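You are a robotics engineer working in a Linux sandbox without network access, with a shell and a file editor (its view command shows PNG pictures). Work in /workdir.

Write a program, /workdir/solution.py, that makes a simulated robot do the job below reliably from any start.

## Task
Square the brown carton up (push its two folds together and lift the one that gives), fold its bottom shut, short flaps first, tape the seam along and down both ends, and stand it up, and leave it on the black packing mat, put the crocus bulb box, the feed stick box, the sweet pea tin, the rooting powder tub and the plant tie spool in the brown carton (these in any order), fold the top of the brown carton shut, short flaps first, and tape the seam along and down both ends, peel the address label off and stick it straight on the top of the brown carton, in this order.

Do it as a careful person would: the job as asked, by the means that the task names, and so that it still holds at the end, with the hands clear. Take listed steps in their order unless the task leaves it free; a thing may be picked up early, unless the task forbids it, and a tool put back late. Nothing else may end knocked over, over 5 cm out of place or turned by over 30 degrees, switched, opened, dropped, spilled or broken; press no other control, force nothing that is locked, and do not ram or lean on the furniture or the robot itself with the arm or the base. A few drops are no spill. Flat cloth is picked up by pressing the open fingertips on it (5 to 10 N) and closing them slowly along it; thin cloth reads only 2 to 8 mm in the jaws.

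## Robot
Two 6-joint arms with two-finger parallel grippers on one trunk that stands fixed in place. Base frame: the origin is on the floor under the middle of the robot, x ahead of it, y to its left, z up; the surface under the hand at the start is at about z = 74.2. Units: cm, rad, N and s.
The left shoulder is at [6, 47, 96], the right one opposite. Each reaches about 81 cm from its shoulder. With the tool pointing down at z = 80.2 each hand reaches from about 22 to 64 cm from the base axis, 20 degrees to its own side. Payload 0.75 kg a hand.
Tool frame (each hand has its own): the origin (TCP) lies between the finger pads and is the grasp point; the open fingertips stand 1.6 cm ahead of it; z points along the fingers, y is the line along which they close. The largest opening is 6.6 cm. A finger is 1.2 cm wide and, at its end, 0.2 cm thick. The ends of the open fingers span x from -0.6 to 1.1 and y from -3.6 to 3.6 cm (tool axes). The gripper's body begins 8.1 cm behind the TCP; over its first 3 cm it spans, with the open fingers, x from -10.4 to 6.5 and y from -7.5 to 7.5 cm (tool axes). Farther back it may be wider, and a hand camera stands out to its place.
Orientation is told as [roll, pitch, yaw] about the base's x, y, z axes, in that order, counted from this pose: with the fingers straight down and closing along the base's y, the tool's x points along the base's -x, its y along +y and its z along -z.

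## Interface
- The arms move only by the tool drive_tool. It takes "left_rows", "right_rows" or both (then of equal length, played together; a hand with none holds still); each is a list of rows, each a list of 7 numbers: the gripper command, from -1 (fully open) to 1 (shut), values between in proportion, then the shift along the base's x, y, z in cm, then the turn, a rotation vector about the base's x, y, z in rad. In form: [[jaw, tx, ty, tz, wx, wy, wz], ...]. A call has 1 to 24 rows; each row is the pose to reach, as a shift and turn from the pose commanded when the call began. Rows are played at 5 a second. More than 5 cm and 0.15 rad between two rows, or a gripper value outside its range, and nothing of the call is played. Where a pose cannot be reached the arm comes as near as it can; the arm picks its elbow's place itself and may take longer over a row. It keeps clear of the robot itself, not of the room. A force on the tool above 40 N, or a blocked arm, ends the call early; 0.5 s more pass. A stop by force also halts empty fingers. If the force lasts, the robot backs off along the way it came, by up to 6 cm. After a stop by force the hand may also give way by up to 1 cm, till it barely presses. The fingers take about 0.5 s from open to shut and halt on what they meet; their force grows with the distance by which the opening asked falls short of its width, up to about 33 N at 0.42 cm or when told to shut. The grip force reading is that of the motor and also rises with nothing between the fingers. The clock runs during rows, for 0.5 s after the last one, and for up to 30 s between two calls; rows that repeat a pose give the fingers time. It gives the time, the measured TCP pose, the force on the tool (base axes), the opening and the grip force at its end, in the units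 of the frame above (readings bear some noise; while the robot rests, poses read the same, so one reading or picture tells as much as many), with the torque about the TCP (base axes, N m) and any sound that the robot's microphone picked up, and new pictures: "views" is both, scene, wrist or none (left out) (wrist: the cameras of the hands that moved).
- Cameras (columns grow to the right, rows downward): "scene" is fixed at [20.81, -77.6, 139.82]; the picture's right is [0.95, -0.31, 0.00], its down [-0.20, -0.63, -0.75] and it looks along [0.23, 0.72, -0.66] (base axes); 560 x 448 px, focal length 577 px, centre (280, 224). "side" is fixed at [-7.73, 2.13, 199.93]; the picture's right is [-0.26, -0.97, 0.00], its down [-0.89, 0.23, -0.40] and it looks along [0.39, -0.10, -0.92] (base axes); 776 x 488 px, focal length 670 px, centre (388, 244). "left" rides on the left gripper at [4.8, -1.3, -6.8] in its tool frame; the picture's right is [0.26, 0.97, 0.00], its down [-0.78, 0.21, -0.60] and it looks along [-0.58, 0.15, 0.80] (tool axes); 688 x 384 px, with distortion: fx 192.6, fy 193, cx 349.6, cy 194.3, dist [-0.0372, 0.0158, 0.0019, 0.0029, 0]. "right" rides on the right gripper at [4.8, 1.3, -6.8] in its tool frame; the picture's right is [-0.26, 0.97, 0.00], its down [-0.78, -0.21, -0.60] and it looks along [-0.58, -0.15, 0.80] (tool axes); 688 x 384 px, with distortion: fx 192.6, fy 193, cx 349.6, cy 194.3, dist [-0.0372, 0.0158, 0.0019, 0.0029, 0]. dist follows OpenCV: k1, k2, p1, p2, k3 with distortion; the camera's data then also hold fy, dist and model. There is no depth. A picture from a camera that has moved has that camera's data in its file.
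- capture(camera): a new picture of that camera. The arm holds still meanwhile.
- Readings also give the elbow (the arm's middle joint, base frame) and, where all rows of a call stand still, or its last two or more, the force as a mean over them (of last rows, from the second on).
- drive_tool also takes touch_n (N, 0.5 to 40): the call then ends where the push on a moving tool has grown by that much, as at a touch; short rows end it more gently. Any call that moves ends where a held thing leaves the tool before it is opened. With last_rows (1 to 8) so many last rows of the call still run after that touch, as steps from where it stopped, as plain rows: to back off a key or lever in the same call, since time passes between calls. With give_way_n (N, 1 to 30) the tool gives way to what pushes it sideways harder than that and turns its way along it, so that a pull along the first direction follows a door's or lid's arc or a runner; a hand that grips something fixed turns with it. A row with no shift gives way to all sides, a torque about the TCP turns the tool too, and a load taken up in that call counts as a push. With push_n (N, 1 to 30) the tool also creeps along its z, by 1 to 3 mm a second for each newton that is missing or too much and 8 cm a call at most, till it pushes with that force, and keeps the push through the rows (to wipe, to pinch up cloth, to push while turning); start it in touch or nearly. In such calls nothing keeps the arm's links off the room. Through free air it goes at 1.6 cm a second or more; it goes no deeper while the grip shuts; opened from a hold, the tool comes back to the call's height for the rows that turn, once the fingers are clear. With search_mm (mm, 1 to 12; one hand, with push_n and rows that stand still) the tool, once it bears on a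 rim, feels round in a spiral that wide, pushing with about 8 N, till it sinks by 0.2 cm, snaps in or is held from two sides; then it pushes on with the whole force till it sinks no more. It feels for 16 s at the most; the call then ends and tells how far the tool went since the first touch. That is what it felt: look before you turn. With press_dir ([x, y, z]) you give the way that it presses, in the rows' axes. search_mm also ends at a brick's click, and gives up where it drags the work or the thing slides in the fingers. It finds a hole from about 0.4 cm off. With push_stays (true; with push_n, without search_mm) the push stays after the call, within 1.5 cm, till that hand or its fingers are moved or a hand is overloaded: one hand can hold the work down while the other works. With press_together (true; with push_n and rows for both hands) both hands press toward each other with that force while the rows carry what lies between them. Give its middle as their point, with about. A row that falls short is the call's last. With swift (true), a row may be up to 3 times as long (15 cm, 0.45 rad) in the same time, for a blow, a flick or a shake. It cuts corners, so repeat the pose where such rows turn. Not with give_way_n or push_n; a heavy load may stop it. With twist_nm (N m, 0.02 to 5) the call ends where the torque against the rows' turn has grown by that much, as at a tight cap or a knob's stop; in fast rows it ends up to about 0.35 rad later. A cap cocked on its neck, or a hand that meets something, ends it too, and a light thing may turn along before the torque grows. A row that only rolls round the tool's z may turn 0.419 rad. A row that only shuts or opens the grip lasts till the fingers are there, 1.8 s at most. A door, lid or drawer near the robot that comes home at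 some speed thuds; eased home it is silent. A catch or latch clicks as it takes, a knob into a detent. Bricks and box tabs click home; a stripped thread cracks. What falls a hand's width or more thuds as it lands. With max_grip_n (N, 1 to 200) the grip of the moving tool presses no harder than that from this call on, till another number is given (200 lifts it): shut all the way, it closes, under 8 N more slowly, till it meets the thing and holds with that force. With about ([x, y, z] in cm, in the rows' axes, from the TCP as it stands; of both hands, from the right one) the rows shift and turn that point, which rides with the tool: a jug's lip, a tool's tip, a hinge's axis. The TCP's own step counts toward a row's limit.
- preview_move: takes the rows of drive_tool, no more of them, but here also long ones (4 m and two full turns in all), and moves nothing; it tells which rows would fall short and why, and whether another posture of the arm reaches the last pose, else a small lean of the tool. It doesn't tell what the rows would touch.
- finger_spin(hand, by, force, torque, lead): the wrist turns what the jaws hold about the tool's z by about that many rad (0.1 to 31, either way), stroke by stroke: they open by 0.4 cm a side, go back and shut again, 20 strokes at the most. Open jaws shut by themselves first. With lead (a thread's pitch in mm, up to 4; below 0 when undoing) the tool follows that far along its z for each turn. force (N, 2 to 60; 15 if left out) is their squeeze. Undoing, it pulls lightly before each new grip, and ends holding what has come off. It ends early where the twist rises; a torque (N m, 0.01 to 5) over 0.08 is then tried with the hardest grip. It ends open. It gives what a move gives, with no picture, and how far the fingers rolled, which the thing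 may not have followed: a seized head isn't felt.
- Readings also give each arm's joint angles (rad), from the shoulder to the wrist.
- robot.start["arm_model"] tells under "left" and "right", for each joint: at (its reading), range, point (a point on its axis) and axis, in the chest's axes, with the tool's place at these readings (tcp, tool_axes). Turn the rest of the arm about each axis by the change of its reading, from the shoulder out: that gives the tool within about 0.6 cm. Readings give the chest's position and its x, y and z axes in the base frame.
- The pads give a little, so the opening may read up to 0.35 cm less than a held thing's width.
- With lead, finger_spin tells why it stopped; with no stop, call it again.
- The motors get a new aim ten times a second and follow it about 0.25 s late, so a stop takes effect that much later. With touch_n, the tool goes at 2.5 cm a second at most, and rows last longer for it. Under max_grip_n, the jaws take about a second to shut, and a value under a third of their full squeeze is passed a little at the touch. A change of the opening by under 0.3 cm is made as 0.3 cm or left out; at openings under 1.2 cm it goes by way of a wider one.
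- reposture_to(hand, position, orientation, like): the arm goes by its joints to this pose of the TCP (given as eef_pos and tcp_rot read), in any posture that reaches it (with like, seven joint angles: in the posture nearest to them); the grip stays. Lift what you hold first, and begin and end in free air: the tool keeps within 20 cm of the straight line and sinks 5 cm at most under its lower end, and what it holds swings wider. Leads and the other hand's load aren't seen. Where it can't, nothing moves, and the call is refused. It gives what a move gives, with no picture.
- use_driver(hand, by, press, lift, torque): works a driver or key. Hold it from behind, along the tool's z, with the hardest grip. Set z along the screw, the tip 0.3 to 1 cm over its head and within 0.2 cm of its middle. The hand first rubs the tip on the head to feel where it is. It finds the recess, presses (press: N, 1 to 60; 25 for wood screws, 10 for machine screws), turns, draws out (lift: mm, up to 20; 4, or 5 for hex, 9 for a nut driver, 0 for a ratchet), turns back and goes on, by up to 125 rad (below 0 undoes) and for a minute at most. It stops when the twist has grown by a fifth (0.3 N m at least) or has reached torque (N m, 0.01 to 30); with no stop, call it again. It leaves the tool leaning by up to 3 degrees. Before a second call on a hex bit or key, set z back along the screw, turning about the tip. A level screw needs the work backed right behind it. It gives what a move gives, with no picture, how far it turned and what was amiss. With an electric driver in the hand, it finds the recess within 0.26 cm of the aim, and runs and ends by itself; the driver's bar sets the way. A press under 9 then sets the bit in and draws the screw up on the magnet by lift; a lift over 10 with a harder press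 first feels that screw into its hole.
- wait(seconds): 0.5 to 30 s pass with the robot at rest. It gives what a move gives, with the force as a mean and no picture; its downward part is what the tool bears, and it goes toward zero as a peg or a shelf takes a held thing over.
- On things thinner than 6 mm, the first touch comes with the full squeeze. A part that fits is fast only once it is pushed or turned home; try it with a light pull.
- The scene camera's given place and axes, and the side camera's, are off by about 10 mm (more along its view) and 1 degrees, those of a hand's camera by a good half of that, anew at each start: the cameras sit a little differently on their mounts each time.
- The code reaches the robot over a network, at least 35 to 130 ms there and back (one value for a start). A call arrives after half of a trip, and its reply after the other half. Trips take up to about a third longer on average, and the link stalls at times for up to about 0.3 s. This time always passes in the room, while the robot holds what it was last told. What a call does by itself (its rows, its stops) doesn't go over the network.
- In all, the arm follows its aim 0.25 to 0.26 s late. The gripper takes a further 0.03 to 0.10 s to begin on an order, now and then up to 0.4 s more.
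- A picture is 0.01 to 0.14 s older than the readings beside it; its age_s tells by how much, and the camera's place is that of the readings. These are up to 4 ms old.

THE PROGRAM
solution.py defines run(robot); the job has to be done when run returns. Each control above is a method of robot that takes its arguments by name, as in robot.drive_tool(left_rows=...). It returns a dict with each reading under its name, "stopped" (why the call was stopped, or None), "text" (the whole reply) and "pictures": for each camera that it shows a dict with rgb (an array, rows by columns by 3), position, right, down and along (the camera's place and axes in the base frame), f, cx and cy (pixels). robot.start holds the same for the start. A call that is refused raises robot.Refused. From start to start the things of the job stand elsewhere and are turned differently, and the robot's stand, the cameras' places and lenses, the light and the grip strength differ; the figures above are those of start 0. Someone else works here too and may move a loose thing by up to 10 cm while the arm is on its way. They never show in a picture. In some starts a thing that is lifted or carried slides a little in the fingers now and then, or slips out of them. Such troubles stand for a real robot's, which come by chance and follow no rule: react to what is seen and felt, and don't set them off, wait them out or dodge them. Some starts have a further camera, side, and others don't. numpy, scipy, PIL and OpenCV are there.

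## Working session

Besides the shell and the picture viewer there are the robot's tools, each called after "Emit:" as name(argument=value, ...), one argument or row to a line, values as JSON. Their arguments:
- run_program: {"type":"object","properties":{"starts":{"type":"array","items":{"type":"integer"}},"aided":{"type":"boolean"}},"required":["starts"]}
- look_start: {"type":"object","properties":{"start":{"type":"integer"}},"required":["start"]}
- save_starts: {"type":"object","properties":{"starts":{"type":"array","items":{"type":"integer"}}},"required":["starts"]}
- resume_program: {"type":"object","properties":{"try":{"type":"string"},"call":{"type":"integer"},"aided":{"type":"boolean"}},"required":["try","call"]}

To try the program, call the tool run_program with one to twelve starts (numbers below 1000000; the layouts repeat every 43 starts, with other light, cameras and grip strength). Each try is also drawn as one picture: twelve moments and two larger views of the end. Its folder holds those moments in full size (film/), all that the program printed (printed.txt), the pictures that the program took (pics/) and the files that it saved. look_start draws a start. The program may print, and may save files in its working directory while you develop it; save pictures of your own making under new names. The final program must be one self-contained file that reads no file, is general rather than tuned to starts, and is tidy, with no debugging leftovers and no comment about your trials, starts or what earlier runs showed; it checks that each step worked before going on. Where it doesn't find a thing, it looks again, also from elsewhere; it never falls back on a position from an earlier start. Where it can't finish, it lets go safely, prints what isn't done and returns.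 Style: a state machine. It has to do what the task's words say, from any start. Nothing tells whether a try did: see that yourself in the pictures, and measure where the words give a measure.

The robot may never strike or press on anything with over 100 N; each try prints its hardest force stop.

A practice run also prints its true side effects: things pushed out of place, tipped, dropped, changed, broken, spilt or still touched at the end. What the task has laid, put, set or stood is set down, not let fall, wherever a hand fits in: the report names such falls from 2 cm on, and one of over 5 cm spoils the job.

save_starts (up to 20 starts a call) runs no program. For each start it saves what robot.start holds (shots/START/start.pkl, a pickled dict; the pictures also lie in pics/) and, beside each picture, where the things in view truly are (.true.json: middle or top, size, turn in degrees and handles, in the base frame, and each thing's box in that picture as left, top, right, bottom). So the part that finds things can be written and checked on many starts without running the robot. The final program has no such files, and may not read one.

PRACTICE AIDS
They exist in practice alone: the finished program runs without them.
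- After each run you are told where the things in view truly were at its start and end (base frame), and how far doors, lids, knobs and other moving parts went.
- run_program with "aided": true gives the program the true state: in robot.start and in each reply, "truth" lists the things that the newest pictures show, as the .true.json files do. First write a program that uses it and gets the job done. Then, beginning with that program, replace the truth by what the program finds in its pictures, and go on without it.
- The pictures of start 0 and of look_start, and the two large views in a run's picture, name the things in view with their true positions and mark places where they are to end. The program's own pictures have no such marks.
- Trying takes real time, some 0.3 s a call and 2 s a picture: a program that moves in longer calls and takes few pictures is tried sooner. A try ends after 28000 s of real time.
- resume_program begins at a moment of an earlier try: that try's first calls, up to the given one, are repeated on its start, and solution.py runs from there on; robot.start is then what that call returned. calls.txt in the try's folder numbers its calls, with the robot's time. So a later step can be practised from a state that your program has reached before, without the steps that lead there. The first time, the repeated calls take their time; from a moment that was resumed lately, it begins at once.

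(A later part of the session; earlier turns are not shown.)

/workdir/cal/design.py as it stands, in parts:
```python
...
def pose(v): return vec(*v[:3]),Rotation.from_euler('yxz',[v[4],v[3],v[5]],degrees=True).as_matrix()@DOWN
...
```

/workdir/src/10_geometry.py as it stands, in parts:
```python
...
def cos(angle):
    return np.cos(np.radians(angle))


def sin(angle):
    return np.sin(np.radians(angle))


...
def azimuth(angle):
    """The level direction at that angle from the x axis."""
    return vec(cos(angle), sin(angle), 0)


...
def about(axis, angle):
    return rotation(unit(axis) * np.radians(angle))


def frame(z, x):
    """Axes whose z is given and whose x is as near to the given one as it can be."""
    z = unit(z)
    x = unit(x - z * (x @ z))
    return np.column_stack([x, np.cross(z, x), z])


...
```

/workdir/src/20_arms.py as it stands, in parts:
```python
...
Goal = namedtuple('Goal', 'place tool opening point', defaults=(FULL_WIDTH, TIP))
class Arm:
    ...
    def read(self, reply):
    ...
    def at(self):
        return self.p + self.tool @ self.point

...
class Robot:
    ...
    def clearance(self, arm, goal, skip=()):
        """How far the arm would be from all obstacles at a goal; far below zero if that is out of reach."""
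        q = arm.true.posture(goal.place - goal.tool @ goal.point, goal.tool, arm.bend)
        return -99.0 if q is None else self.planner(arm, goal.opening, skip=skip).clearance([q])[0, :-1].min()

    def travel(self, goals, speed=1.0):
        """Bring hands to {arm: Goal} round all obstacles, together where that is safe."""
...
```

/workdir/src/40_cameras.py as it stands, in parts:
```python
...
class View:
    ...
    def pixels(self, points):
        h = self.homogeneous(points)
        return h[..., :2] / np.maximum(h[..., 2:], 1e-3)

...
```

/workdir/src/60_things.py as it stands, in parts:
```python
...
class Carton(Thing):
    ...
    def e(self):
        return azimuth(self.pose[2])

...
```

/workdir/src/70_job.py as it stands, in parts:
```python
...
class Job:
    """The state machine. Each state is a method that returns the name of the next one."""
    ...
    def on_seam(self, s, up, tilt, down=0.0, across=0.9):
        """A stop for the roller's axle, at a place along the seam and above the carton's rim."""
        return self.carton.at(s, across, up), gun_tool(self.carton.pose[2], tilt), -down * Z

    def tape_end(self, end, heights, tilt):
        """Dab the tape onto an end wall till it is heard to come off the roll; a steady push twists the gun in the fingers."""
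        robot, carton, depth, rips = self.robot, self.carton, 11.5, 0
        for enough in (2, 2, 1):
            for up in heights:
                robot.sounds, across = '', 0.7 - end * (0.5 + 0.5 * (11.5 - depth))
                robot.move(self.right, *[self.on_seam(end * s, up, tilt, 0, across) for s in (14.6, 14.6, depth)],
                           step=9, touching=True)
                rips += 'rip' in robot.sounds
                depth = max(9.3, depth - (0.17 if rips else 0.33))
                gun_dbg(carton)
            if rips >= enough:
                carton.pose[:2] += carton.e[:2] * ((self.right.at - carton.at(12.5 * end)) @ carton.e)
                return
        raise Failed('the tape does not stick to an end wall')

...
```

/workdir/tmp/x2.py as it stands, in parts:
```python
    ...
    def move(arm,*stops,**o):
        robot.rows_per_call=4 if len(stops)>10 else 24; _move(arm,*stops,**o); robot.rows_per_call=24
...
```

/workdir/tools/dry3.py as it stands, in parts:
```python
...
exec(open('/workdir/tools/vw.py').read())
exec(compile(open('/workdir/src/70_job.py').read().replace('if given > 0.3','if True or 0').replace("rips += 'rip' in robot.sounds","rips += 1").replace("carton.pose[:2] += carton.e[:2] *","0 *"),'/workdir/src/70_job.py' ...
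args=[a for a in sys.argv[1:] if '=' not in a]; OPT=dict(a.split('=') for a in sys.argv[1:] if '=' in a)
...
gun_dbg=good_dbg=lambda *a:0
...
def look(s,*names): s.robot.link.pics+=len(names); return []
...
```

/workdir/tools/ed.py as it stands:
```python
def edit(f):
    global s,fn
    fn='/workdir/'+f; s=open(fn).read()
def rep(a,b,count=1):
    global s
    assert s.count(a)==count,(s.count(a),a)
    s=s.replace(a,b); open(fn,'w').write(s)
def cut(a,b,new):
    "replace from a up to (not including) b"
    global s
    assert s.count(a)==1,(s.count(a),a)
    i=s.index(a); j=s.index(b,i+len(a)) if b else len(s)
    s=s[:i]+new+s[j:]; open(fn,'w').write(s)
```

```bash
cd /workdir && cat tmp/x1.py; cat tools/lg.py; cat tools/pic.py; cat src/60_things.py
```

```text
def x_prep(self):
    self.fold_long_flaps(); self.locate(self.carton,[self.right]); self.take_gun()
    return 'x_tape'
def x_tape(self):
    self.tape_seam(); self.put_gun_away()
    return 'x_look'
def x_look(self):
    robot,c=self.robot,self.carton; ims=[]
    for arm,s in ((self.right,1),(self.left,-1))[bool(self.in_hand):]:
        t=c.at(11.3*s,0,-3); goals=[]
        for dip,turn,roll,d in product((30,45,20),(0,30,-30),(-X,-Z,Y,-Y,X),(20,25)):
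            sight=-(s*azimuth(c.pose[2]+turn)*cos(dip)+Z*sin(dip))
            g=Goal(t-d*sight,frame(sight,roll)@about(Y,15),point=self.eyes.mounts[arm.side][0])
            if robot.clearance(arm,g)>1.5: goals.append(g); break
        if not goals: print('no view',s); continue
        robot.travel({arm:goals[0]}); v=self.eyes.look(arm.side)[0]
        u,w=v.pixels(t[None])[0].astype(int); im=cv2.copyMakeBorder(v.rgb[:,:,::-1].copy(),200,200,200,200,0)
        ims.append(cv2.resize(im[w+110:w+290,u+110:u+290],(400,400),interpolation=cv2.INTER_CUBIC))
    cv2.imwrite('ends.png',np.hstack(ims))
    return 'done'
def tools(self):
    robot, left, right, carton = self.robot, self.left, self.right, self.carton
    def roller(s, up, tilt, along=0.0, down=0.0, yaw=0.0):
        return carton.at(s, 0, up), gun_tool(carton.pose[2]+yaw, tilt), along * carton.e - down * Z
    def roll(*steps, touching=True, step=1):
        robot.move(right, *[roller(*st) for st in steps], step=step, touching=touching)
        gun_dbg(carton)
    return robot, left, right, carton, roller, roll
def x_start(self):
    robot, left, right, carton, roller, roll = tools(self)
    robot.travel({right: Goal(*roller(15, -5.3, -10)[:2], 0, ROLLER)})
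    for tilt,f,yaw in TRIALS:
        print('trial',tilt,f,yaw); robot.sounds=''
        try:
            robot.move(right,roller(14.5,-5.3,tilt,0,0,yaw)); robot.settle(right)
            roll((12.7,-5.3,tilt,0,0,yaw),(12.6,-5.3,tilt,-f,0,yaw))
            roll((12.6,-0.5,tilt,-f,0,yaw))
            if 'rip' in robot.sounds: break
            robot.move(right,roller(14.5,-0.5,tilt,0,0,yaw))
        except Unreachable as e: print(e)
    return 'done'
def x_new(self):
    robot, left, right, carton, roller, roll = tools(self)
    robot.sounds=''
    robot.travel({right: Goal(*roller(15, -2.7, -61)[:2], 0, ROLLER)})
    robot.settle(right); gun_dbg(carton)
    roll((12.8,-2.7,-61),(12.7,-2.7,-61,-4))
    roll((12.7,1.6,-61,-4))
    roll((12.5,3.8,-50,-2,-1))
    roll((11.5,3.7,-35,-1,-1),(9.2,3.2,-25,-1,-1))
    roll((8.2,1.9,-20,0,3),(7.3,1.8,-15,0,8),(2.5,1.8,-5,0,8))
    robot.move(left, (None, None, ZERO), (left.wanted + 3 * Z - carton.e,))
    side, hold = azimuth(carton.pose[2] + 125), carton.at(1, 4, 0.55)
    robot.travel({left: Goal(hold + 10 * (side + Z), leaning(side, 58, -Z), 0)})
    roll((-3.5, 1.8, 10, 0, 8), (-9.5, 1.8, 45, 0, 8))
    robot.move(left, (hold + 1.5 * Z,))
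    robot.move(left, (hold, None, -16 * Z), touching=True)
    roll((-11.6, 1.7, 56, 0, 5), (-13.1, 1, 61, 0, 2), (-13.5, -0.3, FAR), (-13.1, -1, FAR))
    roll((-12.7, -1.3, FAR, FF))
    roll((-12.7, -5, FAR, FF))
    for up, tilt in ((-5.2, 56), (-5.4, 49), (-5.8, 44), (-6.2, 39)):
        roll((-12.5, up, tilt, 4))
    roll((-15.5, -6.4, 35), (-18, -6.4, 29), (-18, 5, 23), touching=False)
    self.put_gun_away()
    return 'x_look'
def x_a(self):
    robot, left, right, carton, roller, roll = tools(self)
    robot.travel({right: Goal(*roller(15, -2.7, -61)[:2], 0, ROLLER)})
    robot.settle(right)
    roll((12.8,-2.7,-61),(12.7,-2.7,-61,-4),(12.7,1.6,-61,-4))
    roll((12.5,3.8,-50,-2,-1),(11.5,3.7,-35,-1,-1),(9.2,3.2,-25,-1,-1))
    roll((8.2,1.9,-20,0,3),(7.3,1.8,-15,0,8),(2.5,1.8,-5,0,8))
    robot.move(left, (None, None, ZERO), (left.wanted + 3 * Z - carton.e,))
    side, hold = azimuth(carton.pose[2] + 125), carton.at(1, 4, 0.55)
    robot.travel({left: Goal(hold + 10 * (side + Z), leaning(side, 58, -Z), 0)})
    roll((-3.5, 1.8, 10, 0, 8), (-9.5, 1.7, 25, 0, 8))
    robot.move(left, (hold + 1.5 * Z,))
    robot.move(left, (hold, None, -16 * Z), touching=True)
    return 'x_b'
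def x_b(self):
    robot, left, right, carton, roller, roll = tools(self)
    for st in STEPS: roll(st)
    roll((-15.5, -6.4, 35), (-18, -6.4, 29), (-18, 5, 23), touching=False)
    robot.move(right,roller(-12,12,0),roller(10,12,0))
    robot.move(left, (None, None, ZERO), (left.wanted + 6 * carton.n + 5 * Z,))
    return 'x_look'
def x_dab(self):
    robot, left, right, carton, roller, roll = tools(self)
    robot.travel({right: Goal(*roller(15, -3.8, -10)[:2], 0, ROLLER)})
    for tilt,f in TRIALS:
        print('trial',tilt,f); robot.sounds=''
        robot.move(right,roller(14,-3.6,tilt)); robot.settle(right)
        p,t,F=roller(12.6,-3.6,tilt,-f)
        robot.play({right:[(0,p-t@ROLLER,t,F)]}); gun_dbg(carton)
        if 'rip' in robot.sounds: break
    return 'done'
def x_dabs(self):
    robot, left, right, carton, roller, roll = tools(self)
    def dab(s,up,tilt,off,f):
        robot.move(right,roller(s+off,up,tilt),touching=True)
        p,t,F=roller(s,up,tilt,f)
        robot.play({right:[(0,p-t@ROLLER,t,F)]}); gun_dbg(carton)
        robot.move(right,roller(s+off,up,tilt),touching=True)
    robot.travel({right: Goal(*roller(15, -3.8, -10)[:2], 0, ROLLER)}); robot.settle(right)
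    for up in UP1: dab(12.6,up,-10,1.5,-5)
    roll((14.1,3.5,-10),(S0,3.5,-10))
    roll((S0, 1.8, -10, 0, 8), (2.5, 1.8, -5, 0, 8))
    robot.move(left, (None, None, ZERO), (left.wanted + 3 * Z - carton.e,))
    side, hold = azimuth(carton.pose[2] + 125), carton.at(1, 4, 0.55)
    robot.travel({left: Goal(hold + 10 * (side + Z), leaning(side, 58, -Z), 0)})
    roll((-3.5, 1.8, 10, 0, 8), (-9, 1.7, 25, 0, 8))
    robot.move(left, (hold + 1.5 * Z,))
    robot.move(left, (hold, None, -16 * Z), touching=True)
    roll((-12.3,1.4,30,0,6),(-13.6,1.0,36,0,5),(-14.4,0.2,50))
    for up in UP2: dab(-12.6,up,60,-1.7,4)
    roll((-19, -4, 45), (-22, 5, 23), touching=False)
    self.put_gun_away()
    return 'x_look'
"""lg.py RUN START [from_call] [to_call] [regex]: compact log"""
import sys,re
run,st=sys.argv[1:3]; a=int(sys.argv[3]) if len(sys.argv)>3 else 0; b=int(sys.argv[4]) if len(sys.argv)>4 else 99999; pat=sys.argv[5] if len(sys.argv)>5 else ''
n=0
for l in open('runs/%s_start%s/log.txt'%(run,st)):
    m=re.match(r'[= ]*#(\d+)',l)
    if m: n=int(m[1])
    if not a<=n<=b: continue
    if pat and l.startswith('#') and not re.search(pat,l): continue
    l=re.sub(r' [bflr]bf(-?[0-2]|8[89]|9[01])\b','',l); l=re.sub(r' (bw|lw|rw)(8[5-9]|9[0-5])\b','',l); l=re.sub(r' +',' ',l).replace('[ ','[').replace(' ]',']').replace('carton off','off').replace('. ',' ').replace('.]',']').replace('-0 ','0 ').replace('; the commanded pose is now the measured one','')
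    print(l.rstrip()[:200])
"""pic.py RUN START cam x y z halfsize_cm px cols call...: crops round a point of pictures taken at calls -> tmp/a.png"""
import sys,glob,cv2,numpy as np,json,re
run,st,cam=sys.argv[1:4]; P=np.array(list(map(float,sys.argv[4:7]))); H=float(sys.argv[7]); px=int(sys.argv[8]); cols=int(sys.argv[9]); calls=list(map(int,sys.argv[10:]))
d='runs/%s_start%s/'%(run,st)
C=[l.split() for l in open(d+'calls.txt') if re.match(r'\d',l)]
caps=[int(c[0]) for c in C if c[3]=='capture']
fs=sorted((int(f.split('/')[-1].split('_')[0]),f) for f in glob.glob(d+'pics/*.png')); fs=[f for k,f in fs if k>0]
m=dict(zip(caps[::-1],fs[::-1])); ims=[]; ks=[]
for c in calls:
    k=min((k for k in m if cam=='any' or cam in m[k].split('/')[-1]),key=lambda k:abs(k-c)); ks.append(k)
    j=json.load(open(m[k][:-3]+'json')); im=cv2.imread(m[k])
    v=P-j['position']; z=v@j['along']; u=int(j['cx']+j['f']*(v@j['right'])/z); w=int(j['cy']+j['f']*(v@j['down'])/z); h=int(j['f']*H/z)
    im=cv2.copyMakeBorder(im,400,400,400,400,0)
    ims.append(cv2.resize(im[w+400-h:w+400+h,u+400-h:u+400+h],(px,px),interpolation=cv2.INTER_CUBIC))
while len(ims)%cols: ims.append(0*ims[0])
print(ks); cv2.imwrite('tmp/a.png',np.vstack([np.hstack(ims[i:i+cols]) for i in range(0,len(ims),cols)]))
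# ---------------------------------------------------------------------------- the things

CARD = dict(card=1, tape=1, yellow=0)


class Thing:
    """A thing made of parts (palette, faces in its own axes), and the pose (x, y, yaw) it was last seen at."""

    slack = (8,)                        # degrees of doubt in its angles for each cm in its place

    def __init__(self, name, size, parts, period=180.0, middle=(0, 0), least=0.4):
        self.name, self.size, self.period, self.middle, self.least = name, vec(*size), period, vec(*middle, 0), least
        self.palettes, self.faces = zip(*parts)
        self.pose, self.base, self.least_area = None, TABLE_Z, 0.4 * size[0] * size[1]
        if not period:
            self.slack = (0,)

    @property
    def axes(self):
        return about(Z, self.pose[2])

    @property
    def place(self):
        return vec(*self.pose[:3], self.base)

    @property
    def flat(self):
        return self.size[2] < 2

    @property
    def centre(self):
        return vec(*self.pose[:2], self.base + self.size[2] / 2) + self.axes @ self.middle

    def shapes(self, poses):
        return [posed(faces + self.base * Z, poses) for faces in self.faces]

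    def solid(self):
        return Solid(self.centre, self.size, self.axes, round=not self.period)

    def refine(self, views, guess, spread, **options):
        """The pose near the guess that fits best, and how well: above 1 if it is the thing.

        On the carton only the last part counts, which has the thing's own colour.
        """
        pose, contrasts, areas = fit(views, self.palettes, self.shapes, guess, spread * vec(1, 1, *self.slack), **options)
        marks = contrasts / self.least
        return pose, min(marks[-1] if self.base > MAT_Z else marks.min(), areas.max() / self.least_area)

    def track(self, views, guess=None, spread=1.0, **options):
        """Look for the thing near a guess, by default where it was; True if it is seen there."""
        pose, quality = self.refine(views, self.pose if guess is None else guess, spread, **options)
        if quality > 1:
            self.take(pose)
        return quality > 1

    def take(self, pose):
        self.pose = pose

    def find(self, views, box, taken=()):
        """Look for the thing anywhere in the box (x0, x1, y0, y1), except on the taken solids."""
        if self.faces[0] is None:
            guesses = [self.pose + np.pad(way, (0, len(self.pose) - 2)) for way in product((-7, 0, 7), repeat=2)]
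            best = max((self.refine(views, guess, 2, rounds=8) for guess in guesses), key=lambda result: result[1])
            return self.track(views, best[0])
        heights = [self.base + faces[..., 2].max() for faces in self.faces]
        best = (None, 0.0)
        for place in likely_places(views, self.palettes, heights, min(self.size[:2]), box, taken, 3):
            for yaw in np.arange(0, self.period or 1, 60):
                trial = self.refine(views, (*(place - about(Z, yaw)[:2] @ self.middle), yaw), 2, rounds=8)
                best = max(best, trial, key=lambda result: result[1])
            if best[1] > 1.3:
                break
        return best[1] > 0.5 and self.track(views, (*best[0][:2], wrap(best[0][2], self.period or 1)), 0.6)


def printed_box(name, colour, size):
    faces = block((-size[0] / 2, size[0] / 2), (-size[1] / 2, size[1] / 2), (0, size[2]))
    return Thing(name, size, [({colour: 1, 'pale': 1, 'dark': 0}, faces), ({colour: 1}, faces)], least=0.18)


def goods():
    """What goes into the carton, in the order of packing."""
    return [printed_box('feed stick box', 'yellow', (10, 4.5, 2.4)),
            printed_box('crocus bulb box', 'purple', (9, 5.5, 4)),
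            printed_box('sweet pea tin', 'blue', (7.5, 5, 2.2)),
            Thing('rooting powder tub', (4.4, 4.4, 4), [(dict(red=1), drum(2.2, (3.2, 4)))], period=0),
            Thing('plant tie spool', (4.5, 4.5, 4), [(dict(card=1), drum(2.25, (3.7, 4))),
                                                     (dict(twine=1), drum(2.0, (0.3, 3.7)))], period=0, least=(0.25, 0.08))]


class TapeGun(Thing):
    """The gun as it lies on its side. Its origin is the roller and its handle points along -x."""

    HUB = vec(-10.3, 6.35, 0)

    def __init__(self):
        red = np.concatenate([block((-29.2, -16.3), (2.55, 4.55), (1.5, 4.45)), drum(3.6, (5.3, 5.5), 12) + self.HUB])
        super().__init__('tape gun', (31, 5.6, 5.6), [(dict(red=1), red)], period=360, middle=(-14, 2), least=0.5)
        self.least_area = 35

    def solid(self):
        hub = vec(*self.pose[:2], self.centre[2]) + self.axes @ self.HUB
        return Solids([super().solid(), Solid(hub, (11.2, 11.2, 5.6), round=True)])


def packing_mat():
    mat = Thing('mat', (30, 44, 0.2), [(dict(dark=1, card=0.3), block((-15, 15), (-22, 22), (0, 0.2))[5:])], least=0.2)
    mat.slack = (0.5,)
    return mat


def address_label():
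    faces = block((-5.7, 5.7), (-3.8, 3.8), (0, 7.5))[5:]
    return Thing('label', (11.4, 7.6, 7.5), [(dict(pale=1, dark=-0.6), faces)])


def flat_carton():
    """Its x runs from the bottom flaps to the top flaps; its two folds lie at the ends of y."""
    faces = np.concatenate([block((-12.55, 12.55), (-18.2, 18.2), (0.2, 1.1)), block((-5, 5), (-18.6, 18.6), (0.2, 1.1))])
    return Thing('carton', (25, 37, 1.3), [(CARD, faces)], least=0.5)


class Tube(Thing):
    """The carton on its front wall. Its pose is that wall's, and the angle at which the end walls rise."""

    slack = (3, 6)

    def __init__(self, pose):
        super().__init__('carton', (25, 30, 16), [(CARD, None)], least=0.55)
        self.pose = pose

    def shapes(self, poses):
        rise = 15.35 * (np.outer(sin(poses[:, 3]), Z) - np.outer(cos(poses[:, 3]), Y))
        ring = np.stack([0 * rise + 11.2 * Y, 0 * rise - 11.2 * Y, rise - 11.2 * Y, rise + 11.2 * Y], 1) + (MAT_Z + 0.2) * Z
        ahead = np.roll(ring, 1, 1)
        return [posed(np.stack([ring - 12.55 * X, ring + 12.55 * X, ahead + 12.55 * X, ahead - 12.55 * X], 2), poses)]

    @property
    def back_wall(self):
        return vec(*self.pose[:2], MAT_Z + 0.2) + self.axes @ (15.35 * vec(0, -cos(self.pose[3]), sin(self.pose[3])))

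    def solid(self):
        return Solid(at_height((self.back_wall[:2] + self.pose[:2]) / 2, 82), (25, 23 + 15 * abs(cos(self.pose[3])), 16), self.axes)


HALF_LENGTH, HALF_WIDTH, FLAP = 11.35, 7.85, 7.5
UPRIGHT_RIM, UPTURNED_RIM = 84.6, 91.8


class Carton(Thing):
    """The carton as it stands. Its pose also has its skew and how far its four upper flaps lean in.

    Its own axes are e along the seam, n across it, and z; the flaps are those at +e, -e, +n and -n.
    """

    def __init__(self, rim, pose):
        super().__init__('carton', (2 * HALF_LENGTH, 2 * HALF_WIDTH, rim - TABLE_Z), [(CARD, None)], least=0.5)
        self.rim, self.pose, self.flaps_seen = rim, vec(*pose), None

    def take(self, pose):
        """Outlines tell the flaps' angles only roughly, so these are kept apart."""
        self.pose[:4], self.flaps_seen = pose[:4], pose[4:]

    @property
    def e(self):
        return azimuth(self.pose[2])

    @property
    def n(self):
        return azimuth(self.pose[2] + 90)

    @property
    def flaps(self):
        return self.pose[4:]

    @property
    def slack(self):
        return (3, 3, *np.where(self.flaps == 90, 0, 10))

    def at(self, s=0.0, n=0.0, up=0.0):
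        """A point told from the middle of the rim."""
        return vec(*self.pose[:2], self.rim + up) + s * self.e + n * self.n

    def shapes(self, poses):
        body = block((-HALF_LENGTH, HALF_LENGTH), (-HALF_WIDTH, HALF_WIDTH), (MAT_Z + 0.1, self.rim))
        faces = list(np.repeat(body[:4 if self.rim == UPTURNED_RIM else 5, None], len(poses), 1))
        for angle, out, far, half, up in zip(poses[:, 4:].T, (X, -X, Y, -Y), (11.25, 11.25, 7.75, 7.75),
                                             (7.15, 7.15, 10.65, 10.65), (0, 0, 0.35, 0.35)):
            ends = out * far + (self.rim + up) * Z + np.outer([1, -1, -1, 1], np.cross(Z, out)) * half
            faces.append(ends + (np.outer(cos(angle), Z) - np.outer(sin(angle), out))[:, None] * vec(0, 0, FLAP, FLAP)[:, None])
        faces = np.stack(faces, 1)
        faces[..., 0] += faces[..., 1] * sin(poses[:, 3, None, None])
        return [posed(faces, poses)]

    def solid(self):
        flaps = [Solid(face.mean(0), (norm(face[1] - face[0]), 1.5, FLAP), frame(face[2] - face[1], face[1] - face[0]))
                 for face in self.shapes(self.pose[None])[0][0, -4:]]
        return Solids([super().solid()] + flaps)
```

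```bash
cd /workdir && cat > tmp/look.py <<'EOF'
def x_ends(self,name):
    robot,c=self.robot,self.carton; ims=[]
    for arm,s in ((self.right,1),(self.left,-1))[bool(self.in_hand):]:
        t=c.at(11.3*s,0,-3); goals=[]
        for dip,turn,roll,d in product((30,45,20,55),(0,30,-30),(-X,-Z,Y,-Y,X),(20,25)):
            sight=-(s*azimuth(c.pose[2]+turn)*cos(dip)+Z*sin(dip))
            g=Goal(t-d*sight,frame(sight,roll)@about(Y,15),point=self.eyes.mounts[arm.side][0])
            if robot.clearance(arm,g)>2.5: goals.append(g); break
        if not goals: print('no view',s); ims.append(np.zeros((300,300,3),np.uint8)); continue
        try: robot.travel({arm:goals[0]})
        except Failed as e: print('no view',e); ims.append(np.zeros((300,300,3),np.uint8)); continue
        v=self.eyes.look(arm.side)[0]
        u,w=v.pixels(t[None])[0].astype(int); im=cv2.copyMakeBorder(v.rgb[:,:,::-1].copy(),200,200,200,200,0)
        ims.append(cv2.resize(im[w+115:w+285,u+115:u+285],(300,300),interpolation=cv2.INTER_CUBIC))
    cv2.imwrite(name,np.hstack(ims))
_pga=Job.put_gun_away
def put_gun_away(self):
    nxt=_pga(self); x_ends(self,'ends_%s.png'%('bottom' if nxt=='turn_over' else 'top')); return nxt
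Job.put_gun_away=put_gun_away
EOF
./mk -r 105 seal:1 STOP=slide_over ARMS=r tmp/look.py
```

```text
105_start0 713; 105_start13 784; 105_start2 582; 105_start22 452; 105_start30 540; 105_start37 523; 105_start47 644; 105_start6 521; 105_start76 803; 105_start81 488; 
```

Emit:
resume_program(
  try="105_start37",
  call=523,
  aided=true,
)

```text
start 37: the program ran to its end; ended at 1007 s after 78 calls; force stops 0; side effects: none; picture: runs/143_start37/film.png
truly, at the start (base frame, cm): brown carton middle [37.5, -10.4, 74.4], turned -93.0 degrees; black packing mat top [38.5, -12.0, 74.2], turned 90.0 degrees; crocus bulb box middle [38.4, 30.0, 76.0], turned -127.0 degrees; brown carton inside top [33.0, -10.2, 82.0], turned -93.0 degrees; feed stick box middle [41.0, 17.9, 75.2], turned -88.0 degrees; sweet pea tin middle [55.4, 24.9, 75.1], turned 88.0 degrees; rooting powder tub middle [50.6, 13.8, 76.0], turned -79.0 degrees; plant tie spool middle [55.0, -10.4, 76.1], turned 97.0 degrees; address label middle [58.3, -24.0, 81.5], turned -90.0 degrees; brown carton back wall middle [36.8, -25.4, 75.3], turned to 178.0 degrees (shut 90.0, open 0.0); brown carton back bottom flap middle [27.9, -25.0, 75.3], turned to 0.0 degrees (shut 90.0, open 0.0); brown carton right wall middle [36.6, -28.9, 74.6], turned to 2.0 degrees (shut 90.0, open 0.0); brown carton back top flap middle [45.6, -25.8, 75.3], turned to 0.0 degrees (shut 90.0, open 0.0); brown carton left wall middle [37.6, -6.9, 75.0], turned to 2.0 degrees (shut 90.0, open 0.0); brown carton front bottom flap middle [28.6, -10.0, 74.4], turned to 0.0 degrees (shut 90.0, open 0.0); brown carton front top flap middle [46.3, -10.8, 74.4], turned to 0.0 degrees (shut 90.0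, open 0.0)
truly, at the end (base frame, cm): brown carton middle [32.5, -19.1, 79.4], turned 141.0 degrees; black packing mat top [38.5, -12.0, 74.2], turned 90.0 degrees; crocus bulb box middle [35.8, -16.6, 76.8], turned -41.0 degrees; brown carton inside top [37.3, -13.2, 75.0], turned 141.0 degrees; feed stick box middle [40.2, -11.6, 76.1], turned 141.0 degrees; sweet pea tin middle [39.6, -10.9, 78.4], turned 141.0 degrees; rooting powder tub middle [35.8, -15.6, 80.7], turned 148.0 degrees; plant tie spool middle [40.0, -11.1, 81.5], turned 27.0 degrees; address label middle [58.3, -24.0, 81.5], turned -90.0 degrees; brown carton right wall middle [28.8, -6.3, 79.4], turned to 92.1 degrees (shut 90.0, open 0.0); brown carton left wall middle [46.2, -20.4, 79.4], turned to 92.1 degrees (shut 90.0, open 0.0); label feeder middle [60.9, -24.0, 77.7], turned -90.0 degrees; brown carton right top flap middle [31.7, -8.8, 83.8], turned to 94.8 degrees (shut 90.0, open 0.0); brown carton left top flap middle [43.4, -17.9, 83.7], turned to 96.9 degrees (shut 90.0, open 0.0); red tape gun middle [45.2, -45.4, 76.9], turned 3.0 degrees; brown carton left bottom flap middle [43.3, -17.9, 74.7], turned to 89.7 degrees (shut 90.0, open 0.0)
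truly, parts that move: brown carton back wall turns from 90 (shut) to 0 (open) degrees: 178 at the start, 45 to 178 on the way, 87.9 at the end; brown carton back bottom flap turns from 90 (shut) to 0 (open) degrees: 0 at the start, -1.9 to 90.4 on the way, 90 at the end; brown carton right wall turns from 90 (shut) to 0 (open) degrees: 2 at the start, 2 to 135 on the way, 92.1 at the end; brown carton back top flap turns from 90 (shut) to 0 (open) degrees: 0 at the start, -73.6 to 90.5 on the way, 90.5 at the end; brown carton left wall turns from 90 (shut) to 0 (open) degrees: 2 at the start, 2 to 135 on the way, 92.1 at the end; brown carton front bottom flap turns from 90 (shut) to 0 (open) degrees: 0 at the start, 0 to 90.4 on the way, 90 at the end; brown carton front top flap turns from 90 (shut) to 0 (open) degrees: 0 at the start, -72.2 to 90.5 on the way, 90.3 at the end; brown carton left bottom flap turns from 90 (shut) to 0 (open) degrees: 0 at the start, 0 to 160.4 on the way, 89.7 at the end
10:58:41 end #601 t1007 real 128
```

```bash
cd /workdir && python3 tools/lg.py 143 37 | cut -c1-170
```

```text
== #523 t861 r0 seal
 #526 MOVED brown carton by [-0.5 -1.7 0 3 0] in seal>fold_long_flaps
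#526 right down r[-0.6 -0.2 -0.5] F[-1 2 14] w6.6 _[30.8 -17.8 79.4] y140 t90 btf-23 ftf90 ltf96 rtf94
#527 down r[-0.6 -0.2 -0.4] F[-1 2 13] w6.6 _[30.8 -17.8 79.4] y140 t90 btf90 ftf90 ltf96 rtf94
 #528 MOVED brown carton by [1.1 -0.9 0 -1 0] in seal>fold_long_flaps
#531 held r[0 -0.2 -0.3] F[4 6 -1] w6.6 _[31.9 -18.7 79.4] y139 t90 btf90 ftf90 ltf96 rtf94
#535 see carton [37.5 -13.3 -41.6 2.7 90 90 136.1 90] q1.8 moved 2.2 off [-0.7 -0.1 0.6]_[31.9 -18.7 79.4] y139 t90 btf90 ftf90 rtf94
#539 see tape gun [58.9 -50.1 2.5] q1.6 moved 0.5 None
#544 gun r[0.4 -0.1 0.1] F[-6 -1 9] w2.1 _[31.9 -18.7 79.4] y139 t90 btf90 ftf90 rtf94
#547 up r[-0.2 -0.1 -0.7] F[-1 0 -9] w2.1 _[31.9 -18.7 79.4] y139 t90 btf90 ftf90 rtf94
#547 tilt -10 64 r[-0.2 -0.1 -0.7] F[-1 0 -9] w2.1 _[31.9 -18.7 79.4] y139 t90 btf90 ftf90 rtf94
 #551 heard rip
#552 [11.6 -1 -5.5] true [12 0.5 -6.2 -7.9 -2 136 91] F [3 1 -3] w2.08 off [-0.9 -0.2 0.6]
#554 [11.5 -1.2 -5.2] true [12.1 0 -6.1 -8.4 -0.8 140 91] F [5 5 -8] w2.08 off [-1 -0.1 0.6]
#556 [11.3 -1 -4.4] true [11.9 0.1 -5.3 -8.4 -1.6 134 92] F [6 5 -9] w2.08 off [-1.1 -0.1 0.6]
 #557 heard snap, rip
#558 [11.2 -0.8 -3.3] true [11.7 0.5 -4.1 -8.3 -2.5 130 92] F [5 6 -10] w2.08 off [-1.2 -0.1 0.6]
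 #559 heard rip
#560 [11 -0.7 -1.9] true [11.6 0.5 -2.7 -8.3 -2.5 128 92] F [7 6 -8] w2.08 off [-1.3 -0.1 0.6]
 #561 heard rip
#562 [10.9 -0.8 -0.3] true [11.5 0.7 -1.1 -8.3 -3.3 127 93] F [5 5 -8] w2.08 off [-1.4 -0.1 0.6]
 #563 heard rrip
 #564 heard rip
#565 [3.5 0.7 1.7] true [3.6 0.5 1.2 -4.3 0.4 153 89] F [3 4 5] w2.08 off [0.2 -0.1 0.6]
 #568 heard rrrip
#569 [-9.3 0.9 1.5] true [-8.8 0.7 1.2 24.8 -0.2 -44 87] F [3 -4 5] w2.08 off [0.2 -0.1 0.6]
 #572 heard rip
#573 [-14.9 0.9 -0.6] true [-14.3 0.5 -0.3 64.6 -0.1 -42 86] F [6 -4 -1] w2.08 off [0.2 -0.1 0.6]
 #574 heard rip
#575 [-12.4 0.9 -1.3] true [-12 0.2 -1.3 64 0.7 -43 86] F [-9 4 -10] w2.08 off [0.2 -0.1 1.6]
 #576 heard rip
#577 [-12.1 1.1 -2.2] true [-11.8 0.2 -2.4 63.3 1.1 -44 86] F [-8 4 -9] w2.08 off [0.5 -0.1 1.6]
#579 [-11.7 1.1 -2.9] true [-11.4 0.4 -2.9 63.9 1.1 -44 86] F [-8 4 -9] w2.08 off [0.8 -0.1 2.6]
#581 [-11.4 1.2 -3.6] true [-11.1 0.6 -3.8 63.3 1.1 -44 85] F [-8 6 -9] w2.08 off [1.1 -0.1 2.6]
 #582 heard rip
#583 [-11.1 1.4 -4.3] true [-11 0.7 -4.6 63.2 0.7 -43 86] F [-8 5 -10] w2.08 off [1.4 0 2.6]
 #584 heard snap
== #585 t962 r102 put_gun_away
end #601 t1007 real 128
```

View /workdir/runs/143_start37/ends_top.png

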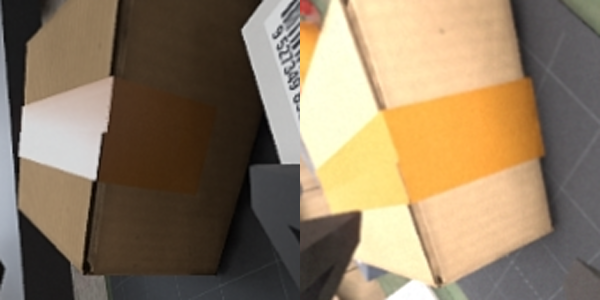

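```bash
cd /workdir && python3 tools/pic.py 143 37 scene 47 -22 81 9 330 4 552 554 556 558 560 562 565 569
```

```text
[552, 554, 556, 558, 560, 562, 565, 569]
```

View /workdir/tmp/a.png

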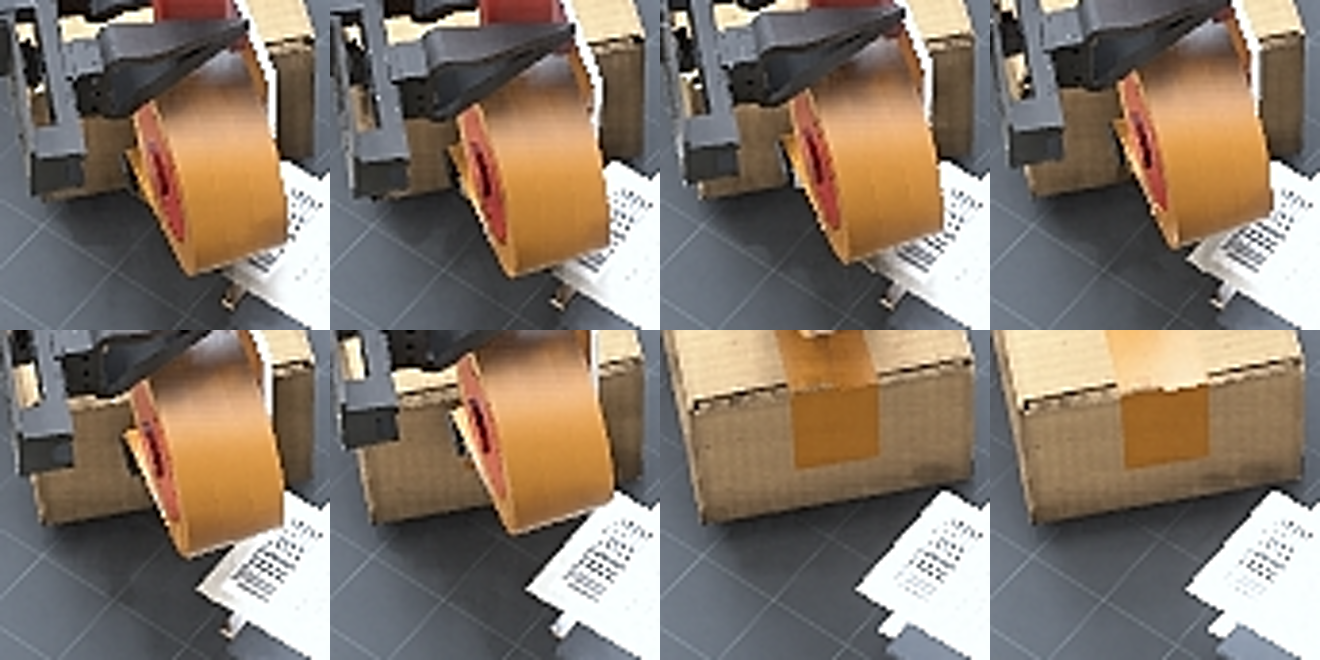

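```bash
cd /workdir && for d in runs/1[0-4]*; do if [ -f $d/log.txt ] && grep -q heard $d/log.txt; then echo -n "${d#runs/}: "; grep -E "heard|^== " $d/log.txt | sed -E 's/ *#([0-9]+) heard /\1:/; s/== #[0-9]+ t[0-9]+ r[0-9]+ /|/' | grep -E "rip|snap" | sed 's/rip/r/; s/, /,/g' | tr '\n' ' ' | cut -c1-260; echo; fi; done | tail -32
```

```text
119_start81: 172:r 

120_start81: 177:rr 181:rrr 185:r 191:snap 

121_start81: 188:snap,r 190:r 194:r 196:r 198:r 200:r 202:r 204:r 206:r 208:r 210:r 212:r 214:r 216:r 218:r 

122_start81: 181:rr 185:rrr 189:r 199:snap 

124_start81: 182:r 188:r 

125_start81: 198:rr 201:rr 204:rr 207:r 209:r 

126_start81: 178:rr 182:rrr 186:r 188:r 194:snap 

127_start81: 199:rr 203:rrr 207:r 219:r 221:r 229:snap 

129_start81: 172:r 176:r 180:snap,r 192:r 202:snap 

130_start81: 182:rr 186:rrr 190:r 207:snap 

131_start81: 191:r 199:r 204:rr 208:rrr 212:r 215:r 234:snap 

132_start81: 171:rr 173:rr 174:r 178:rrr 182:r 184:r 186:r 188:rr 191:snap 

133_start81: 175:r 179:r 183:snap 189:r 191:r 200:snap 

134_start81: 175:r 179:r 181:r 183:r 184:r 188:rrr 192:r 198:r 200:r 222:r 

135_start81: 173:r 177:r 179:r 181:r 183:r 184:r 188:rrr 192:r 194:r 196:r 198:r 204:snap 

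143_start37: 551:r 557:snap,r 559:r 561:r 563:rr 564:r 568:rrr 572:r 574:r 576:r 582:r 584:snap 
```

```bash
cd /workdir && python3 - <<'EOF'
import cv2,numpy as np
im=cv2.imread('runs/143_start37/ends_top.png')[50:220,80:250].astype(float)
im=np.clip(im*2.6,0,255).astype(np.uint8)
cv2.imwrite('tmp/a.png',cv2.resize(im,(680,680),interpolation=cv2.INTER_CUBIC))
EOF
python3 tools/lg.py 133 81 | cut -c1-130 | head -30; python3 tools/lg.py 129 81 | cut -c1-130 | head -20
```

```text
== #167 t292 r0 x_tape
#167 tilt -30 r[-0.3 -0.1 -0.6] F[0 1 -10] w2.1 _[41.2 -7.8 86.8] y139 t90 rbf92 rtf0
#172 [14.7 -0.2 -3.9] true [14.6 -0.3 -4.7 -28.8 -2.1 136 94] F [-6 -6 -3] w2.05 off [-0.9 -0.6 1.3]
#174 [14.9 0 -3.5] true [14.9 -0.2 -4.4 -28 -2.1 134 94] F [-5 -5 -2] w2.08 off [-1.1 -0.6 1.3]
 #175 heard rip
#176 [14.9 -0.2 -2.9] true [14.9 -0.1 -4.1 -27.8 -2.9 133 95] F [-5 -5 -3] w2.08 off [-1.1 -0.6 2.3]
#178 [14.8 -0.2 -2.4] true [14.8 0.5 -3.6 -27.7 -4.6 131 95] F [-5 -4 -3] w2.08 off [-1.3 -0.7 1.3]
 #179 heard rip
#180 [14.9 -0.1 -1.1] true [14.9 0.6 -2.3 -27.9 -4.7 130 96] F [-5 -4 -3] w2.08 off [-1.4 -0.7 1.3]
#182 [14.9 -0.2 -0] true [14.9 0.5 -1.2 -27.9 -4.7 129 96] F [-5 -5 -3] w2.05 off [-1.4 -0.7 1.3]
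 #183 heard snap
#184 [14.7 -0.3 -4.1] true [14.7 0.8 -5.5 -27.8 -5.5 129 96] F [-7 -4 -2] w2.08 off [-1.5 -0.8 1.3]
#186 [14.9 -0.3 -3.6] true [14.9 0.6 -5 -27.4 -5.1 129 96] F [-5 -5 -3] w2.08 off [-1.6 -0.8 1.3]
#188 [14.8 -0.2 -2.9] true [14.7 0.9 -4.4 -27.8 -5.5 128 97] F [-5 -4 -3] w2.05 off [-1.8 -0.9 1.3]
 #189 heard rip
#190 [14.8 -0.2 -2.3] true [14.8 1 -3.7 -27.4 -5.9 127 97] F [-6 -5 -3] w2.05 off [-1.9 -0.9 1.3]
 #191 heard rip
#192 [15 -0.3 -1.2] true [14.9 0.8 -2.7 -27.8 -5.5 127 97] F [-6 -5 -3] w2.05 off [-2 -0.8 1.3]
#194 [14.8 -0.2 0.1] true [14.7 1.1 -1.5 -27.8 -6.4 126 97] F [-5 -4 -3] w2.05 off [-2 -0.8 1.3]
#197 [5 -0.2 -0.5] true [10.6 1.6 -2.4 14.8 -4.8 -23 94] F [9 7 -6] w2.57 off [-2.1 -0.9 1.3]
 #200 heard snap
#201 [-7.8 0.5 0.5] true [-6.2 9.9 -1 29.4 -27.3 6 114] F [6 -5 -4] w2.08 off [-21.2 10.1 48.3]
#205 [-14.7 0.9 0.1] true [-13 2.9 -0.9 63.9 -7.6 -33 99] F [7 -6 0] w1.95 off [-20 12.6 44.3]
Traceback Failed the tape does not stick along the seam [('x_tape', 2036), ('tape_seam', 1898), ('check', 31)]
end #205 t341 real 36
== #167 t292 r0 x_g
trial -45
 #172 heard rip
#173 [12.3 -0.1 -3.4] true [12.1 -0.2 -4.3 -43.3 -2.8 135 95] F [9 5 -8] w2.08 off [-0.9 -0.6 1.3]
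trial -35
 #176 heard rip
#177 [12.1 -0.1 -1.3] true [11.9 -0.2 -2.3 -33.2 -2.3 135 94] F [8 5 -6] w2.08 off [-0.9 -0.6 1.3]
trial -25
 #180 heard snap, rip
#181 [11.9 -0.1 -3.6] true [12 0.1 -4.5 -22.5 -2.7 134 93] F [7 6 -8] w2.08 off [-0.9 -0.6 1.3]
trial -17
#185 [11.8 -0.1 -1.3] true [12.1 0 -2.2 -14.8 -2.4 134 93] F [6 5 -6] w2.08 off [-0.9 -0.6 1.3]
#187 [11.8 -0.2 -1.4] true [12.1 -0.2 -2.2 -14.8 -2.4 132 93] F [9 6 -6] w2.08 off [-0.9 -0.6 1.3]
#189 [11.6 -0.2 -1.3] true [12 -0.4 -2.3 -13.9 -2.3 131 93] F [9 5 -6] w2.08 off [-0.9 -0.6 1.3]
#191 [11 -0.2 -1.3] true [11.9 -0.2 -2.5 -11.8 -2.6 128 93] F [10 5 -6] w2.13 off [-0.9 -0.6 1.3]
 #192 heard rip
trial -55
#195 [12.2 -0.1 -4] true [11.7 0.2 -5.3 -53 -3.5 135 96] F [10 5 -9] w2.08 off [-1.1 -0.9 0.3]
#197 [12.1 -0.1 -3.9] true [11.8 0.1 -5.3 -52.7 -3.9 134 96] F [11 4 -9] w2.08 off [-1.1 -0.9 0.3]
#199 [12.1 -0.1 -3.8] true [11.8 0 -5.4 -51.6 -4.8 133 96] F [13 4 -9] w2.08 off [-1.1 -0.9 0.3]
```

View /workdir/tmp/a.png

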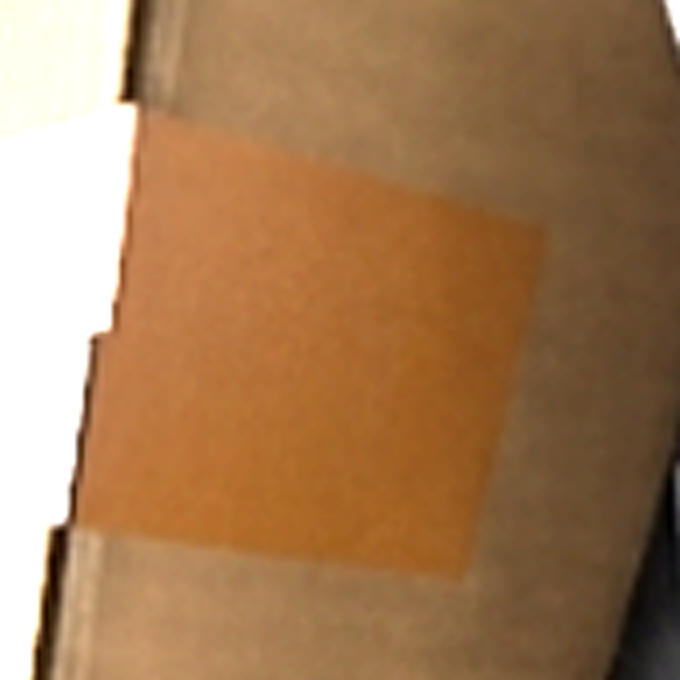

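```bash
cd /workdir && python3 tools/lg.py 135 81 188 | cut -c1-130 | head -30; python3 - <<'EOF'
import cv2,numpy as np,glob
ims=[cv2.resize(cv2.imread(f),None,fx=.6,fy=.6) for f in sorted(glob.glob('/workdir/runs/13[0-5]*/ends.png'))]; print(sorted(glob.glob('/workdir/runs/13[0-5]*/ends.png')))
ims=[cv2.copyMakeBorder(i,0,0,0,480-i.shape[1],0) for i in ims]
cv2.imwrite('/workdir/tmp/a.png',np.hstack(ims))
EOF
```

```text
 #188 heard rrrip
#189 [-9.1 0.9 1.7] true [-8.2 -0.7 1.5 26.7 2.9 -51 85] F [4 -4 4] w2.08 off [-0.2 -0.7 1.3]
 #192 heard rip
#193 [-14.8 0.8 -0.7] true [-14.4 -0.5 -0.7 70.1 2.7 -46 84] F [6 -4 -3] w2.05 off [-0.2 -0.7 1.3]
 #194 heard rip
#195 [-12.2 1.1 -1.4] true [-12.4 -0.7 -2.2 67.6 3.1 -46 85] F [-10 6 -9] w2.05 off [-0.1 -0.7 1.3]
 #196 heard rip
#197 [-11.7 1.1 -2.1] true [-12.1 -1.8 -3.1 67 6.5 -49 86] F [-8 5 -9] w2.08 off [0.2 -0.7 2.3]
 #198 heard rip
#199 [-11.3 1.3 -2.6] true [-11.8 -2.4 -3.7 66.9 9 -52 87] F [-7 5 -8] w2.11 off [0.3 -0.7 2.3]
#201 [-10.9 1.3 -3.3] true [-11.7 -3.1 -4.6 66.1 11.6 -55 88] F [-8 5 -8] w2.13 off [0.4 -0.6 2.3]
#203 [-10.6 1.4 -4.3] true [-11.5 -3.3 -5.8 65.5 12.4 -56 88] F [-7 5 -8] w2.16 off [0.6 -0.6 2.3]
 #204 heard snap
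== #215 t371 r52 x_look
end #220 t384 real 58
['/workdir/runs/130_start81/ends.png', '/workdir/runs/131_start81/ends.png', '/workdir/runs/132_start81/ends.png', '/workdir/runs/135_start81/ends.png']
```

View /workdir/tmp/a.png

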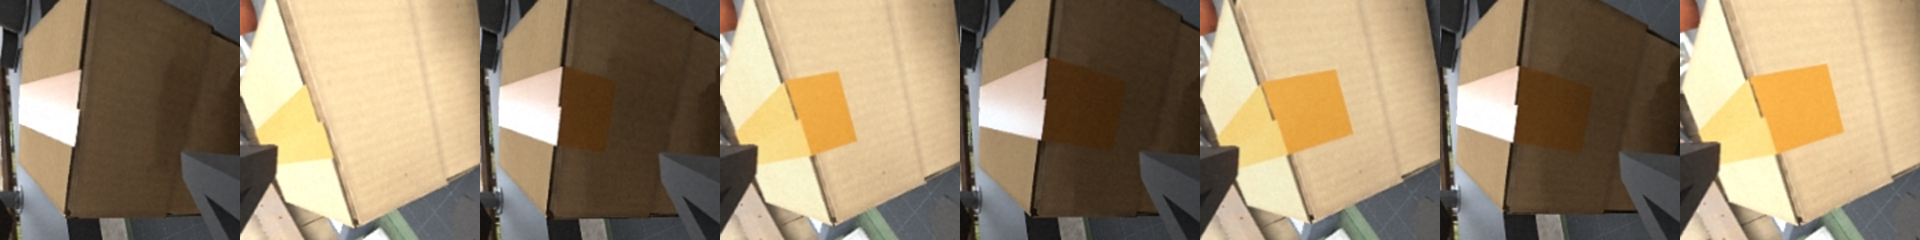

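```bash
cd /workdir && cat > tmp/e.py <<'EOF'
exec(open('tools/ed.py').read()); edit('src/70_job.py')
cut("        robot, carton, depth, rips = self.robot, self.carton, 11.5, 0","                carton.pose[:2] += carton.e[:2] * ((self.right.at",
'''        robot, carton, depth = self.robot, self.carton, 11.5
        for enough in (len(heights) // 2, 2, 1):
            rips = 0
            for up in heights:
                robot.sounds, across = '', 0.7 - end * (0.5 + 0.5 * (11.5 - depth))
                robot.move(self.right, *[self.on_seam(end * s, up, tilt, 0, across) for s in (14.6, 14.6, depth)],
                           step=9, touching=True)
                rips += ('rip' in robot.sounds) - 9 * ('snap' in robot.sounds and up in heights[-2:])
                depth = max(9.3, depth - (0.17 if rips else 0.33))
                gun_dbg(carton)
            if rips >= enough:
''')
EOF
python3 tmp/e.py; sed -n 745,762p src/70_job.py; sed -i "s/rips += 'rip' in robot.sounds\",\"rips += 1\"/rips += ('rip' in robot.sounds)\",\"rips += 1\"/" tools/dry3.py; grep -c "rips += ('rip'" tools/dry3.py; (time ./dry gap=-0.3) 2>&1 | cut -c1-250
```

```text
    def tape_end(self, end, heights, tilt):
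        """Dab the tape onto an end wall till it is heard to come off the roll; a steady push twists the gun in the fingers."""
        robot, carton, depth = self.robot, self.carton, 11.5
        for enough in (len(heights) // 2, 2, 1):
            rips = 0
            for up in heights:
                robot.sounds, across = '', 0.7 - end * (0.5 + 0.5 * (11.5 - depth))
                robot.move(self.right, *[self.on_seam(end * s, up, tilt, 0, across) for s in (14.6, 14.6, depth)],
                           step=9, touching=True)
                rips += ('rip' in robot.sounds) - 9 * ('snap' in robot.sounds and up in heights[-2:])
                depth = max(9.3, depth - (0.17 if rips else 0.33))
                gun_dbg(carton)
            if rips >= enough:
                carton.pose[:2] += carton.e[:2] * ((self.right.at - carton.at(12.5 * end)) @ carton.e)
                return
        raise Failed('the tape does not stick to an end wall')

    def tape_seam(self):
1
Still running in the background as job /tmp/bash_jobs.1000/51ad42b96115 (pid 17897).
```

```bash
cat /tmp/bash_jobs.1000/51ad42b96115/stdout | tail -n +20
```

```text
/workdir/src/20_arms.py:142: UserWarning: Gimbal lock detected. Setting third angle to zero since it is not possible to uniquely determine all angles.
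  reply = getattr(self.link, control)(**arguments)
2 square_up[r:tape -1.7 b6@180]
4 square_up[r:tape -0.8 b6@180] seal[r:feeder -1.4 b26@776]
15 square_up[l:plant -1.4 b20@237]
/workdir/src/20_arms.py:142: UserWarning: Gimbal lock detected. Setting third angle to zero since it is not possible to uniquely determine all angles.
  reply = getattr(self.link, control)(**arguments)
33 seal[r:feeder -1.4 b26@776]
37 seal[r:feeder -1.0 b26@776]

real	12m2.750s
user	23m2.244s
sys	0m0.406s
```

```bash
cd /workdir && ./mk QUIET=1 tmp/look.py
```

```text
(no output)
```

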